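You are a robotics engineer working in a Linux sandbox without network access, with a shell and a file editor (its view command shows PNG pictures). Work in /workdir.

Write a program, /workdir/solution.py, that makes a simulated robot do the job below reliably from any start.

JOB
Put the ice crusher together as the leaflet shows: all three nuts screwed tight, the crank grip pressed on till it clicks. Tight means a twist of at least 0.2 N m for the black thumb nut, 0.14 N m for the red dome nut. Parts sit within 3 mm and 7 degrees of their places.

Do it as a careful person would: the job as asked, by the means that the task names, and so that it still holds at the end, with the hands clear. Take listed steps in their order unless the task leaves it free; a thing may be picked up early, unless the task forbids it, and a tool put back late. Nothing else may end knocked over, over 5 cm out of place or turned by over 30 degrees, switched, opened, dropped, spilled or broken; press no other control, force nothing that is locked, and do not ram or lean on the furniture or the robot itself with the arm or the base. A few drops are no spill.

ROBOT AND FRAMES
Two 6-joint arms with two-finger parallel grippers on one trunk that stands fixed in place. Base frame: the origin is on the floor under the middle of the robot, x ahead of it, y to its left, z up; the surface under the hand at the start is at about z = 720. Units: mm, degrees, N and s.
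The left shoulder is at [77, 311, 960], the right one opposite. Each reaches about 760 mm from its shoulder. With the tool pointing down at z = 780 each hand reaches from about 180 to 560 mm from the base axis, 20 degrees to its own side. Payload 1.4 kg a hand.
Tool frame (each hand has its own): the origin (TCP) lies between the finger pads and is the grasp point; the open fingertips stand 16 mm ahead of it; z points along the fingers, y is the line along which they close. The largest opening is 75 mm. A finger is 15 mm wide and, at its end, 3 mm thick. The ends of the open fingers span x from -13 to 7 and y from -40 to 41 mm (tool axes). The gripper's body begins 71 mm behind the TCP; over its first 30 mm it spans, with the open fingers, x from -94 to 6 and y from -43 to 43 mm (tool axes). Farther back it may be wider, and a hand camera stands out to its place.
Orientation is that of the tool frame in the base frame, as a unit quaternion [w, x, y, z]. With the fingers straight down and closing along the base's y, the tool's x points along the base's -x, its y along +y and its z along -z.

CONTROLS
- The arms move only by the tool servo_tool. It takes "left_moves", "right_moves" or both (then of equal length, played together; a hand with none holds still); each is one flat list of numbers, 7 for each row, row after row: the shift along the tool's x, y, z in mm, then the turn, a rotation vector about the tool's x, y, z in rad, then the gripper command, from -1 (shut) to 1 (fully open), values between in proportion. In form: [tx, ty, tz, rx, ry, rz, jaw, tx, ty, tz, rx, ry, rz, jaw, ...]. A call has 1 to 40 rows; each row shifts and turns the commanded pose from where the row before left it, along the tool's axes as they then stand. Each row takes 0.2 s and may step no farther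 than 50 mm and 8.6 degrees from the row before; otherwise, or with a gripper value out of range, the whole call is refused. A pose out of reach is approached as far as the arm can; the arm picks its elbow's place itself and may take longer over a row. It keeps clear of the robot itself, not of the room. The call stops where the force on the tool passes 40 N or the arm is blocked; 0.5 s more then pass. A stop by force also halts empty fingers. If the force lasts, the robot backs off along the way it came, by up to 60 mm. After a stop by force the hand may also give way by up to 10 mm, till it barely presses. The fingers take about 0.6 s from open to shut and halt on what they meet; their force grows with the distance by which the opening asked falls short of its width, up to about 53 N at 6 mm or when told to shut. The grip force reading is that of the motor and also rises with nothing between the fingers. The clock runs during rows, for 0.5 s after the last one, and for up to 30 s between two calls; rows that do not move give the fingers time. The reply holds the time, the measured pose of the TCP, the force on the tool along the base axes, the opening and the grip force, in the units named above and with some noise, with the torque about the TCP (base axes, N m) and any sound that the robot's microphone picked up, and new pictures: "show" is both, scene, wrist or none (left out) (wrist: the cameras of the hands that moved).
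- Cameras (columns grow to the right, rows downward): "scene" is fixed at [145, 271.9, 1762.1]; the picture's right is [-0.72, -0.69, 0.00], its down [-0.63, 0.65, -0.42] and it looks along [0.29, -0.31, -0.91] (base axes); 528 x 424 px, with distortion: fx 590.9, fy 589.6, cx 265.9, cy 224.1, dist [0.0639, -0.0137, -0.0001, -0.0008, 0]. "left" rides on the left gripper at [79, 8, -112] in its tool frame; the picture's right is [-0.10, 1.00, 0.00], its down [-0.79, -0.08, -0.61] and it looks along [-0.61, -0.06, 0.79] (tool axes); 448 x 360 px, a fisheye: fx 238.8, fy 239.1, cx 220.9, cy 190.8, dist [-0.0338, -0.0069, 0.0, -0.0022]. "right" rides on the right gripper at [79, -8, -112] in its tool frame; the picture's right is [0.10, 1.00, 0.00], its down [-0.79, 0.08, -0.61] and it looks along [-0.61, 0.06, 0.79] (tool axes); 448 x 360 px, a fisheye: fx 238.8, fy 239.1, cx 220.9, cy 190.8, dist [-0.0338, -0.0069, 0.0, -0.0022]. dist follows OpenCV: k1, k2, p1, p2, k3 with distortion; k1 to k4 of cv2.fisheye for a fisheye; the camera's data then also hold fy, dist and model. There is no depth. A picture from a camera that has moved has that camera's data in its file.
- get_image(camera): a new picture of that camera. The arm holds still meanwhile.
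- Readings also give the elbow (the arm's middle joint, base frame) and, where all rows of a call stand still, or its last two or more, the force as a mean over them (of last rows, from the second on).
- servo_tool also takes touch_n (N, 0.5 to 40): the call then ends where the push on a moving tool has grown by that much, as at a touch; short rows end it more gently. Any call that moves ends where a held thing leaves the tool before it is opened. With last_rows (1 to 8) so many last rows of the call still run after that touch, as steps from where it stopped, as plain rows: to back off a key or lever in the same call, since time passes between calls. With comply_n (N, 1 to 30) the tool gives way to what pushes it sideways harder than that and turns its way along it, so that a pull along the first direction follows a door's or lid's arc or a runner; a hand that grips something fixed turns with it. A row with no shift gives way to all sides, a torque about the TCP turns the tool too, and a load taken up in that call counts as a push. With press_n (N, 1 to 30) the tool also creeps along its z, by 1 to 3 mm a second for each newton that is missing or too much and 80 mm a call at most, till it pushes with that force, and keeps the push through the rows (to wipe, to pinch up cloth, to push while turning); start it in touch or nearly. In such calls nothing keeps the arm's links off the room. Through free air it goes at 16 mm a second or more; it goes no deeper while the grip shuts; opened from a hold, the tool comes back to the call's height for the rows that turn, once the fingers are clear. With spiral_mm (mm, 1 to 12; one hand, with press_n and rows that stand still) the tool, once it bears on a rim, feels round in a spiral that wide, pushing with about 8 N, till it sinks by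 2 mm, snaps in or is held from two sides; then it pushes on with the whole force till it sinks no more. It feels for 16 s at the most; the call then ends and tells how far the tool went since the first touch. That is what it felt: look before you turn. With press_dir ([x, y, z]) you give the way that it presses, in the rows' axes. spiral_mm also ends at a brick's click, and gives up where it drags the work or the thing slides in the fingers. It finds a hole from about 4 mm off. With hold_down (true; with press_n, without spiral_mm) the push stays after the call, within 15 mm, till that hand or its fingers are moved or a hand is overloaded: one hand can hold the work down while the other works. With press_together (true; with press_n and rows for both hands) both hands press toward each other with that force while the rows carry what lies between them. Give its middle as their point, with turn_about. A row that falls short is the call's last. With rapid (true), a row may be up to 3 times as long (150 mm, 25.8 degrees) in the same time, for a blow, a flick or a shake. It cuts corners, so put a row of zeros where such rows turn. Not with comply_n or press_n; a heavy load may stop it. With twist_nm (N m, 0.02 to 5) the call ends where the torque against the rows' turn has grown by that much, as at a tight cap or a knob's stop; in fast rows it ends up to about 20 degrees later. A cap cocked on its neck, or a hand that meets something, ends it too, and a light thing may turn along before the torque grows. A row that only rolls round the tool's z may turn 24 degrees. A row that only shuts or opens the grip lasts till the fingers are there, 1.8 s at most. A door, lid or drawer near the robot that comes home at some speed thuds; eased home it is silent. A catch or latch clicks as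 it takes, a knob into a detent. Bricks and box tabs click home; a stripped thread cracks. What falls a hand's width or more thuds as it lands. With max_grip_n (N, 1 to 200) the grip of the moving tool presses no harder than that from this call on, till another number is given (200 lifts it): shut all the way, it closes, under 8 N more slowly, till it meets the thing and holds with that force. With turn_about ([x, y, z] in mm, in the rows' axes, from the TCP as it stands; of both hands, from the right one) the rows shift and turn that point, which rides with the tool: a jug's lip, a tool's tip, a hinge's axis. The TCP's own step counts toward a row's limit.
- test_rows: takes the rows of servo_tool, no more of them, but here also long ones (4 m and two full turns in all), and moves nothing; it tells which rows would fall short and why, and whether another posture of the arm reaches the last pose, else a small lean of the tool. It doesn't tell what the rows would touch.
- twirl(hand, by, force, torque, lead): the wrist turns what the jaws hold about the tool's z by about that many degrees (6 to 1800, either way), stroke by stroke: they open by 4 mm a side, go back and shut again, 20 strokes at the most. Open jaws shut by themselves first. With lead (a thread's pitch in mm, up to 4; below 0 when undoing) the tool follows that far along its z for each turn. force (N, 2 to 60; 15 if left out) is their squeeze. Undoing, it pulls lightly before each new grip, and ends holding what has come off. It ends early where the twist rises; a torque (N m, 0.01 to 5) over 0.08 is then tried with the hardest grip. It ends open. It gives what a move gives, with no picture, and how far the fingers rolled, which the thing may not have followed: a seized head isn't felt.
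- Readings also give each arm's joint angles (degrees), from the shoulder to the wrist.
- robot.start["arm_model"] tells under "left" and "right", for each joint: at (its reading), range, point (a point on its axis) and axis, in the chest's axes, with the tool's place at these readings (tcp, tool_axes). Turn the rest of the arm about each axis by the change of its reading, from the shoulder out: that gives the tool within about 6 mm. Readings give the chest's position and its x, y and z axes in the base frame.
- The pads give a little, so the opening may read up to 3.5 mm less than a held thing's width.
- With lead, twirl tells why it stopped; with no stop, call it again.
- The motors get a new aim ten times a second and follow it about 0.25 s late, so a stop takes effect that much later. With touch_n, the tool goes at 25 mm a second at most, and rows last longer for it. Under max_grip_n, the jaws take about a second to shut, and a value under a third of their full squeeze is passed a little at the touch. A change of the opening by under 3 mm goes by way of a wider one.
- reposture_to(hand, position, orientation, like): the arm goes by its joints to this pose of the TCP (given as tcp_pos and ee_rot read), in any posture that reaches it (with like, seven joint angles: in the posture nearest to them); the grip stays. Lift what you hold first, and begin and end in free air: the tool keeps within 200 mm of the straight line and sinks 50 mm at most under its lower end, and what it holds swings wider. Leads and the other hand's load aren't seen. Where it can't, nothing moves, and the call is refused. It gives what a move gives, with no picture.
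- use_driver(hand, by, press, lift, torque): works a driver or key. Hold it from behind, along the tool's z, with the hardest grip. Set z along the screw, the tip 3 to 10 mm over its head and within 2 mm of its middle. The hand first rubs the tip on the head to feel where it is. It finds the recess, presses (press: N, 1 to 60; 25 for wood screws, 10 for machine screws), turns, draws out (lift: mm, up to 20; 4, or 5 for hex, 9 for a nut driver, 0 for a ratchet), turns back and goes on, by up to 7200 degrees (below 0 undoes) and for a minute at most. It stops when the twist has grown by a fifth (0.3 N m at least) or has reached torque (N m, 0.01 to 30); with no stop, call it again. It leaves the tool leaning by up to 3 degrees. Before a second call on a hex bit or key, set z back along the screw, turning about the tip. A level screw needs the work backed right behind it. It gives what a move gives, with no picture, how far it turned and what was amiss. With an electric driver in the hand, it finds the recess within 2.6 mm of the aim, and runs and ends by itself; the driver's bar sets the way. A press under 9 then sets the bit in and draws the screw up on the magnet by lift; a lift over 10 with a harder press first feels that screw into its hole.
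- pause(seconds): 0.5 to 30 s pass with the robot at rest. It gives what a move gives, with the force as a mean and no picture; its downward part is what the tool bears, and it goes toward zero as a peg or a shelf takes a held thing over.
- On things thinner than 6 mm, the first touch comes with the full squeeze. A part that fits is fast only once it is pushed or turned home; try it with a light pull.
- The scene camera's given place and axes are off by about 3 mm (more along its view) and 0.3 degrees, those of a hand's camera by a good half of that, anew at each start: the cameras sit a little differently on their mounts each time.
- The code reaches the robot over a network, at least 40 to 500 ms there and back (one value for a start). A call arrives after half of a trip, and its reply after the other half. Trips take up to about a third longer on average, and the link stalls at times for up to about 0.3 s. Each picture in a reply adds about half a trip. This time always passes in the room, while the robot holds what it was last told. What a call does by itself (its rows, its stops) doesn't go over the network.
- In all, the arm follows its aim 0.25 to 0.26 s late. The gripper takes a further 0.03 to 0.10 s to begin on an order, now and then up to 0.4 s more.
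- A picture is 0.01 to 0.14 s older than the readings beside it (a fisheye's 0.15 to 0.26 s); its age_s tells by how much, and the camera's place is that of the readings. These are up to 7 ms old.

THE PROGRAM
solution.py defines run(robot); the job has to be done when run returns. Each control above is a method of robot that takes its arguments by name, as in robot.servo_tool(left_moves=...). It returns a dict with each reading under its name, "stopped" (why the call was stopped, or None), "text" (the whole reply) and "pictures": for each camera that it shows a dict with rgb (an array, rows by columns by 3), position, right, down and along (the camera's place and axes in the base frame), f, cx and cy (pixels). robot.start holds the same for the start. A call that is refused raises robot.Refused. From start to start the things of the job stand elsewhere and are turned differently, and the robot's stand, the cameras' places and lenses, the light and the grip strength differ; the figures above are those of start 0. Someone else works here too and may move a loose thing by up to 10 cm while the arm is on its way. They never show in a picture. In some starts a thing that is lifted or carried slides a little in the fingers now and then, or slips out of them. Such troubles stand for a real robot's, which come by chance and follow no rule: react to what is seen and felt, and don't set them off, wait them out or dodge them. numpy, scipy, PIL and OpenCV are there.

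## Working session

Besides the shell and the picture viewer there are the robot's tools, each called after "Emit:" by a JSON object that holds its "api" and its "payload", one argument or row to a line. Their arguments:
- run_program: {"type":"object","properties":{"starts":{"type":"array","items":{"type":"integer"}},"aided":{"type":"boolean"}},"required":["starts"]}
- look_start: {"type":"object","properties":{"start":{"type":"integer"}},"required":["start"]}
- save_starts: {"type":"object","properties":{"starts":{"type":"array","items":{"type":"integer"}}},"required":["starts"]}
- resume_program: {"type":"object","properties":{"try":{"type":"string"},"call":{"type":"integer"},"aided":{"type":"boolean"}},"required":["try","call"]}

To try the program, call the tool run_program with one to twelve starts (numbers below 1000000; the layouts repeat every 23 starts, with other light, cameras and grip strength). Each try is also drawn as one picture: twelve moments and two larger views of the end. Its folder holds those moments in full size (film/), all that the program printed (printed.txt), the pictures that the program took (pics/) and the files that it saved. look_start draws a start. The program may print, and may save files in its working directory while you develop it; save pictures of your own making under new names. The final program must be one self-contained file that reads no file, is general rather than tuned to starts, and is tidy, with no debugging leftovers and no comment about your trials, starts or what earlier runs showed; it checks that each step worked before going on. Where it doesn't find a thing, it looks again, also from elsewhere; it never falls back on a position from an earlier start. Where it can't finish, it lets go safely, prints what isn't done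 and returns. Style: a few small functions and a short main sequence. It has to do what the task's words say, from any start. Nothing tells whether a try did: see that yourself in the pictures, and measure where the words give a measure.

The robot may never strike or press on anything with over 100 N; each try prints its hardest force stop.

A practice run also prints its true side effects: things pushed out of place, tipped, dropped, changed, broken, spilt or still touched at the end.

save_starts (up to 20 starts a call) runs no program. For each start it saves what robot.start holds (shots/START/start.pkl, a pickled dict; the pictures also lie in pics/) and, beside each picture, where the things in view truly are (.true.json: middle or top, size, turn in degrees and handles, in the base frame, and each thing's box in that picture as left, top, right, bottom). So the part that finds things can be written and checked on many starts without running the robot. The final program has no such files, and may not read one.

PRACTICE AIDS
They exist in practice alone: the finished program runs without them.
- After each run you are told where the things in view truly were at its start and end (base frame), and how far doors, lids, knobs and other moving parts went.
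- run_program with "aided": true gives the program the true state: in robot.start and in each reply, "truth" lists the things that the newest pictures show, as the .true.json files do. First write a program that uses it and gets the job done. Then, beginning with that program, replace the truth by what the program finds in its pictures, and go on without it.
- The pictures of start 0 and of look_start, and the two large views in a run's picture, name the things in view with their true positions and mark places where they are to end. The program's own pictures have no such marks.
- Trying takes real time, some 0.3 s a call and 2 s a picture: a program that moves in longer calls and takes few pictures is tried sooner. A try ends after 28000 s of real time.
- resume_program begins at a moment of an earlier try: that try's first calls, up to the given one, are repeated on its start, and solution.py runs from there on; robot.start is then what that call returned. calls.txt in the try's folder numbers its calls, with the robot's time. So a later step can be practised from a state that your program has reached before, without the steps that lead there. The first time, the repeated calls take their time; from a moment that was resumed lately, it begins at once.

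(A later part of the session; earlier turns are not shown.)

```bash
cd /workdir; cat src/60_plan.py; cat dev/ed.py dev/sum.sh dev/seg.sh; cat dev/load.py
```

```text
# ---------------------------------------------------------------- choosing a hand and a pinch

HOVER, SHANK = 45, 25
PITCHES, ODD_PITCHES = (0, 15, 30, 42, 52), (-45, -36, -28, 58)
FINGERTIP = np.array([(7, 0, 14.5), (0, 0, 16), (-9, 0, 12), (-28, 0, -14)])
TURNS = range(0, 360, 15)


def raised(T, by):
    return shift(z=by) @ T


def turned(T, degrees):
    return pose(T[:3, 3], (spin(2, degrees) @ T)[:3, :3])


def withdrawn(T, by):
    """A hand's pose farther up, with the same things between its fingers; near the chest it also moves ahead."""
    way = np.array([.5 * (T[0, 3] < 215), 0, 1])
    return shift(*by * (way - T[:3, 1] * (T[:3, 1] @ way))) @ T


def by_shank(part, pinch):
    """Whether a pinch takes the crank by its flat shank rather than by its round hub."""
    return part.name == 'crank' and pinch[0, 3] > 14


def span(part, pinch):
    """How wide a part is between the pads: across its axis, or from foot to top."""
    if abs(pinch[2, 1]) > .7:
        return np.ptp(part.skin[:, 2])
    return 11.4 if by_shank(part, pinch) else KINDS[part.name].width


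def pinch_at(tip, pitch, aside=0):
    """The hand's pose in a part's frame with the fingertips at this height."""
    drop = -moved(aimed(0, pitch), FINGERTIP)[:, 2].min()
    return shift(-1.5 - pitch / (20 if pitch > 0 else 6.5), aside, tip + drop) @ aimed(0, pitch)


def pinches(name, pitches):
    """The hand's possible poses in a part's frame, each with its pitch."""
    kind, places = KINDS[name], [spin(2, turn) for turn in TURNS if name != 'crank' or abs(wrap(turn, 180)) <= 30]
    if name == 'crank':
        places += [shift(SHANK), shift(SHANK) @ spin(2, 180)]
    if name == 'stand':
        places = [shift(s * STUD) @ place for s in SIDES for place in places if s * place[0, 0] < .6]
    for tip, pitch, s in itertools.product(kind.tips, pitches, SIDES if kind.aside else (1,)):
        if name != 'stand' or pitch >= 30 + 10 * (tip < 70):
            yield from ((place @ pinch_at(tip, pitch, s * kind.aside), pitch) for place in places)


class Chooser:
    """Rates poses of a hand by how well they are reached and how clear of things they are."""

    def __init__(self, bench, part=None):
        self.room, self.known, self.mishaps = Room(bench, part), {}, bench.mishaps
        self.chest = bench.chest.skin[bench.chest.skin[:, 0] > 120]

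    def cost(self, arm, T, width, heights, fine=0):
        """Fine moves want a well bent elbow."""
        key = arm.side, width, heights, fine, *T[:3].round(1).ravel()
            self.known[key] = self.rate(arm, T, width, heights, fine)

    def rate(self, arm, T, width, heights, fine):
        joints = np.array([arm.model.joints_for(withdrawn(T, h)) for h in (heights[0], heights[-1])])
        free = min(map(leeway, joints))
        if free < 0:
            return np.inf
        hulls = hand_hulls(arm, min(width, 75))
        gap = self.room.limb_gap(raised(T, heights[0]), joints[0])
        for at in (withdrawn(T, h) for h in heights if gap >= 2.5):
            gap = min(gap, self.room.gap(hulls, at, 12), self.chest_gap(hulls, at))
        if gap < 2.5:
            return np.inf
        straight = max(75 - joints[:, 2].mean(), 0) ** 2 / 300
        unlucky = sum(abs(joints[0] - q).max() < 20 for side, q in self.mishaps if side == arm.side)
        return 12 / (free + 3) + 12 / gap + abs(joints[0, 4:]).sum() / 60 + fine * straight + 1.5 * unlucky

    def chest_gap(self, hulls, T):
        """The robot keeps its hand, and the camera a little less so, away from its chest."""
        points = moved(inv(T), self.chest[np.linalg.norm(self.chest - T[:3, 3], axis=1) < 200])
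        return min(hull.distance(points - offset).min(initial=99) - (3 if k == 3 else 16)
                   for k, (hull, offset) in enumerate(hulls))

    def opening(self, arm, part, pinch):
        """The cost of pinching a part, and the opening to come down with: a narrower one if there is little room."""
        for spare, risk in ((26, 0), (13, 2)):
            width = span(part, pinch) + spare
            cost = self.cost(arm, part.T @ pinch, width, (0, 20, HOVER), .3) + risk
            if cost < np.inf:
                break
        return cost, width

    def taking(self, arm, part, pinch):
        return self.opening(arm, part, pinch)[0]

    def fitting(self, arm, part, goal, pinch):
        """The cost of fitting a part that is held so, if its seat is at the goal."""
        kind, width, T = KINDS[part.name], span(part, pinch), goal @ pinch
        heights = kind.release, (kind.release + kind.entry) / 2, kind.entry + 10, kind.clear + 25
        return self.cost(arm, T, width + 10, heights) + self.cost(arm, T, width, (kind.entry,), 3) / 3

    def swinging(self, arm, crank, goal, pinch):
        """The crank goes on only where the hexagon lets it, and is then swung to the goal."""
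        costs = [self.fitting(arm, crank, goal @ spin(2, turn), pinch) for turn in range(-56, 57, 28)]
        return min(np.mean(costs[k:k + 3]) for k in range(3)) + 4 * (not by_shank(crank, pinch))


def choose(bench, part, goals):
    """The best (arm, pinch, goal) by which one pinch takes the part to one of the goals; None if there is none."""
    chooser, best = Chooser(bench, part), (np.inf, None)
    rate = chooser.swinging if part.name == 'crank' else chooser.fitting
    for arm, (pinch, pitch) in itertools.product(bench.arms, pinches(part.name, PITCHES) if tilt_of(part.T) < 45 else ()):
        cost = abs(pitch - 15) / 25 + chooser.taking(arm, part, pinch)
        for goal in goals if cost < best[0] else ():
            total = cost + rate(arm, part, goal, pinch)
            if total < best[0]:
                best = total, (arm, pinch, goal)
    return best[1]


def grasps(bench, part):
    """Every (cost, arm, pinch) that takes a loose part, whichever way up it lies; less firm ones are the last resort."""
    chooser, tilt, pitches = Chooser(bench, part), tilt_of(part.T), PITCHES + ODD_PITCHES
    if tilt < 45:
        firm = [pinch for pinch, _ in pinches(part.name, pitches)]
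    else:
        waist = moved(part.T, (KINDS[part.name].tips[0] + 6) * UP)
        floor = bench.ground(waist[None])[0]
        yaws = TURNS if tilt > 135 else heading(part.T[:2, 2]) + np.arange(0, 360, 90 if part.radius < 25 else 180)
        firm = [inv(part.T) @ shift(*waist[:2], floor) @ spin(2, yaw) @ pinch_at(max(waist[2] - floor - 7, 2.5), pitch)
                for yaw in yaws for pitch in pitches]

    def rated(options, risk):
        costs = [(chooser.taking(arm, part, pinch) + risk, arm, pinch) for pinch in options for arm in bench.arms]
        return [option for option in costs if option[0] < np.inf]

    options = rated(firm, 0)
    if min((cost for cost, _, _ in options), default=9) > 5:
        hands = [part.T @ pinch for pinch in firm]
        eased = [raised(T, 4.5) for T in hands] + [shift(*s * 4.5 * np.cross(UP, T[:3, 1])) @ T for T in hands for s in SIDES]
        eased += [turned(T, a) for T in hands for a in (-15, 15) if 45 < tilt < 135]
        options += rated([inv(part.T) @ T for T in eased], 1.5)
    return sorted(options, key=lambda option: option[0])


class Rests:
    """The free places on the board for a part, the nearest to the stand and the robot first."""

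    def __init__(self, bench, part):
        self.part, self.board, self.chooser = part, bench.board.T, Chooser(bench, part)
        self.taken = cKDTree(np.vstack([self.chooser.room.few, *bench.kept_free])[:, :2])
        grid = moved(self.board, np.array(list(itertools.product(range(-260, 261, 26), range(-121, 122, 22), [9]))))
        room = self.taken.query(grid[:, :2])[0] - np.ptp(part.skin[:, 1]) / 2
        liking = np.linalg.norm(grid - bench.part('stand').T[:3, 3] * [.7, .7, 1], axis=1) - 4 * np.minimum(room, 50)
        self.spots = [grid[k] for k in np.argsort(liking) if room[k] > 14]

    def choose(self, arm, pinch, spot, tilt):
        """The cost and the hand's pose for setting the part down at a spot, with its axis tilted about so far."""
        part, best = self.part, (np.inf, None)
        for pitch in (-30, -15, *PITCHES):
            held = aimed(0, pitch) @ inv(pinch)
            skin, askew = moved(held, part.skin), abs(tilt_of(held) - tilt)
            foot = np.r_[moved(held, part.middle)[:2], skin[:, 2].min()]
            for turn in TURNS if askew < 22 else ():
                place = shift(*spot) @ spin(2, turn) @ shift(*-foot)
                points, T = moved(place, skin[::9]), place @ aimed(0, pitch)
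                cost = askew / 4 + self.chooser.cost(arm, T, span(part, pinch) + 14, (0, HOVER), .3)
                if (cost < best[0] and (abs(moved(inv(self.board), points)[:, :2]) < [296, 146]).all()
                        and self.taken.query(points[:, :2])[0].min() > 12):
                    best = cost, T
        return best


def choose_detour(bench, part, goals):
    """The (arm, pinch, hand's pose) for laying a part down so that it is easier to take to its seat, or None."""
    rests, options, tilt = Rests(bench, part), {}, 90 * round(tilt_of(part.T) / 90)
    for cost, arm, pinch in grasps(bench, part):
        options.setdefault((arm, round(pinch[2, 2], 1), round(pinch[2, 0], 1)), (cost, arm, pinch))
    for aim, spot in itertools.product((max(tilt - 90, 0), tilt), rests.spots[:30] if options else ()):
        plans = [(rests.choose(arm, pinch, spot, aim), cost, arm, pinch) for cost, arm, pinch in options.values()]
        (cost, T), _, arm, pinch = min(plans, key=lambda plan: plan[0][0] + plan[1])
        if cost < np.inf and promising(bench, part, T @ inv(pinch), goals):
            return arm, pinch, T


def settled(part, T):
    """The pose into which a part tips when it is let go at T: on its foot, on its side or on its head."""
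    tilt, middle = tilt_of(T), moved(T, part.middle)
    by = (90 * round(tilt / 90) - tilt) * unit(np.cross(UP, T[:3, 2]))
    return from_twist(np.r_[middle, by]) @ shift(*-middle) @ T


def promising(bench, part, T, goals):
    """Whether, from T, one more pinch would take the part to its seat, or onto its foot if it lies on its side."""
    before = part.local, part.parent, part.info
    bench.lay(part, settled(part, T))
    if tilt_of(T) > 45:
        good = any(cost < 6 and pinch[2, 2] < -.45 for cost, _, pinch in grasps(bench, part))
    else:
        good = not goals or choose(bench, part, goals) is not None
    part.put(*before)
    return good


def hindrance(bench, part):
    """The loose part that keeps the hands from another one, or None."""
    loose = [other for other in bench.known[1:] if other.parent is None and other is not part]
    for other in sorted(loose, key=lambda other: np.linalg.norm((other.T - part.T)[:2, 3]) - other.radius)[:3]:
        info, other.info = other.info, None
        freed = grasps(bench, part)
        other.info = info
        if freed:
            return other


def barred(bench):
    """The loose parts that the growing assembly would keep the hands from."""
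    future, parts, furniture = {'stand': bench.part('stand')}, [], bench.furniture
    for part, (name, x) in zip(bench.parts[1:], STEPS):
        if part in bench.known and part.parent is None and not any(cost < 7 for cost, _, _ in grasps(bench, part)):
            parts.append(part)
        future[name] = Body(name, SHAPES[name], shift(x, 0, KINDS[name].seat), future[KINDS[name].base])
        bench.furniture = bench.furniture + [future[name]]
    bench.furniture = furniture
    return parts


def handy(bench, T, reach):
    """Whether a stand at T is well within reach, with the board under both posts."""
    points = moved(T, np.array([(0, 0, 0), (-STUD, 0, 0), (STUD, 0, 0)]))
    radii = np.hypot(points[:, 0] - 60, abs(points[:, 1]) - 300)
    return radii[0] < reach and radii.max() < reach + 25 and points[:, 0].min() > 300 and bench.ground(points, -5).min() == BOARD


def glide(start, end, pace):
    """Poses of the stand on its way from one pose to another, at most so many mm or degrees apart."""
    step = to_twist(inv(start) @ end)
    return [start @ from_twist(step * k) for k in np.linspace(0, 1, int(np.linalg.norm(step) / pace) + 2)]


def choose_berth(bench, stand):
    """The nearest place within reach to drag the stand to, and the parts that lie in the way."""
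    plate, options = stand.solids[0], []
    loose = [(part, moved(part.T, thinned(part.skin, 8))) for part in bench.known if not part.parent and part is not stand]
    for x, y, turn in itertools.product(range(-150, 151, 25), range(-60, 61, 15), (-20, 0, 20)):
        T = bench.board.T @ shift(x, y, BOARD - TABLE) @ spin(2, turn)
        T = T @ spin(2, 180 * (T[:3, 0] @ stand.T[:3, 0] < 0))
        if handy(bench, T, 520) and (bench.ground(moved(T, plate.corners)) == BOARD).all():
            way = [inv(at) for at in glide(stand.T, T, 20)]
            blocking = [part for part, skin in loose if min(plate.distance(moved(back, skin)).min() for back in way) < 18]
            cost = np.linalg.norm(to_twist(inv(stand.T) @ T)) + sum(15 + part.radius for part in blocking)
            options.append((cost, T, blocking))
    if not options:
        raise Setback('there is no place within reach for the stand')
    return min(options, key=lambda option: option[0])[1:]


def choose_view(bench, point, arms, skip=0, distances=(60, 110, 170, 240)):
    """A hand and a pose from which its camera sees a point well; skip passes over the best ones."""
    chooser, options = Chooser(bench), []
    for arm, pitch, turn, distance in itertools.product(arms, (0, 20, 40), (-45, 0, 45), distances):
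        yaw = heading(point - arm.model.shoulder[:3, 3]) + turn
        T = shift(*point) @ aimed(yaw, pitch) @ shift(-40 + distance / 4, 0, -distance)
        cost, eye = chooser.cost(arm, T, 75, (-12, 0)), (T @ arm.camera.local)[:3, 3]
        if cost < np.inf:
            aims = point + 12 * np.array([(1, 0, 0), (-1, 0, 0), (0, 1, 0), (0, -1, 0), (0, 0, 1)]) - eye
            hidden = cast(bench.known, eye, unit(aims))[0] < np.linalg.norm(aims, axis=1) - 35
            options.append((cost + distance * (1 + pitch / 70) / 60 + 2 * hidden.sum(), arm, T))
    if not options:
        raise Setback('no place to look from')
    return sorted(options, key=lambda option: option[0])[3 * skip % len(options)][1:]


def choose_strokes(bench, nut, axis):
    """The (arm, pinch, first and last angle) that turn a nut about its axis farthest in one stroke."""
    room, turns, best = Room(bench, nut), np.arange(-240, 241, 5), (-np.inf, None)
    for arm, pitch in itertools.product(bench.arms, (15, 30, 42, 52, 62)):
        pinch, hulls = pinch_at(3.5, pitch), hand_hulls(arm, KINDS[nut.name].width + 10)
        poses = [axis @ spin(2, turn) @ pinch for turn in turns]
        joints = np.array([[arm.model.joints_for(raised(T, h)) for h in (0, 30)] for T in poses])
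        runs, count = ndimage.label([min(map(leeway, q)) > 3 and q[0, 2] > 40 and room.gap(hulls, T, 6) > 3
                                     for T, q in zip(poses, joints)])
        for run in range(1, count + 1):
            arc = turns[runs == run]
            worth = min(np.ptp(arc), 200) - pitch
            if np.ptp(arc) >= 60 and worth > best[0]:
                best = worth, (arm, pinch, min(arc[-1] - 5, arc.mean() + 100), max(arc[0] + 5, arc.mean() - 100))
    return best[1]


def sub(f,a,b):
    f='/workdir/'+f if '/' in f else [p for p in __import__('glob').glob('/workdir/src/*.py') if f in p][0]
    s=open(f).read(); assert s.count(a)==1,(f,s.count(a),a); open(f,'w').write(s.replace(a,b))
#!/bin/bash
cd /workdir; for d in runs/$1_start*; do echo "### $d"; grep -E '^(==|Setback|Stopped|The ice| survey| drag|Traceback|[A-Za-z]*Error| search)' $d/dev.txt | sed -E 's/^== ([0-9]+) ([a-z]+) c([0-9]+) t([0-9]+) cpu ([0-9]+)/[\1 \2 c\3 t\4]/' | tr '\n' ' ' | cut -c1-${2:-2500}; echo; done
#!/bin/bash
# seg.sh run step [lines] [skip]
cd /workdir; grep -v 'look_over' runs/$1/dev.txt | sed -n "/^== $2 /,/^== $(($2+1)) /p" | sed -E 's/^ +look (c[0-9]+) t([0-9]+) (look<)?/ \1 \2 /; s/-0\.0/0/g; s/([[ ])0\.0/\10/g; s/ d\[[^]]*\]//' | cut -c1-150 | tail -n +$((${4:-0}+1)) | head -${3:-60}
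import glob, types, sys, pickle, numpy as np, os
os.environ.setdefault('OMP_NUM_THREADS', '1')
np.set_printoptions(precision=2, suppress=True, linewidth=200)
def source(upto='99'):
    return ''.join(open(f).read() for f in sorted(glob.glob('/workdir/src/*.py')) if os.path.basename(f)[:2] <= upto)
def load(upto='99'):
    S = types.ModuleType('S'); sys.modules['S'] = S
    for f in sorted(glob.glob('/workdir/src/*.py')):
        if os.path.basename(f)[:2] <= upto: exec(compile(open(f).read(), f, 'exec'), S.__dict__)
    return S
```

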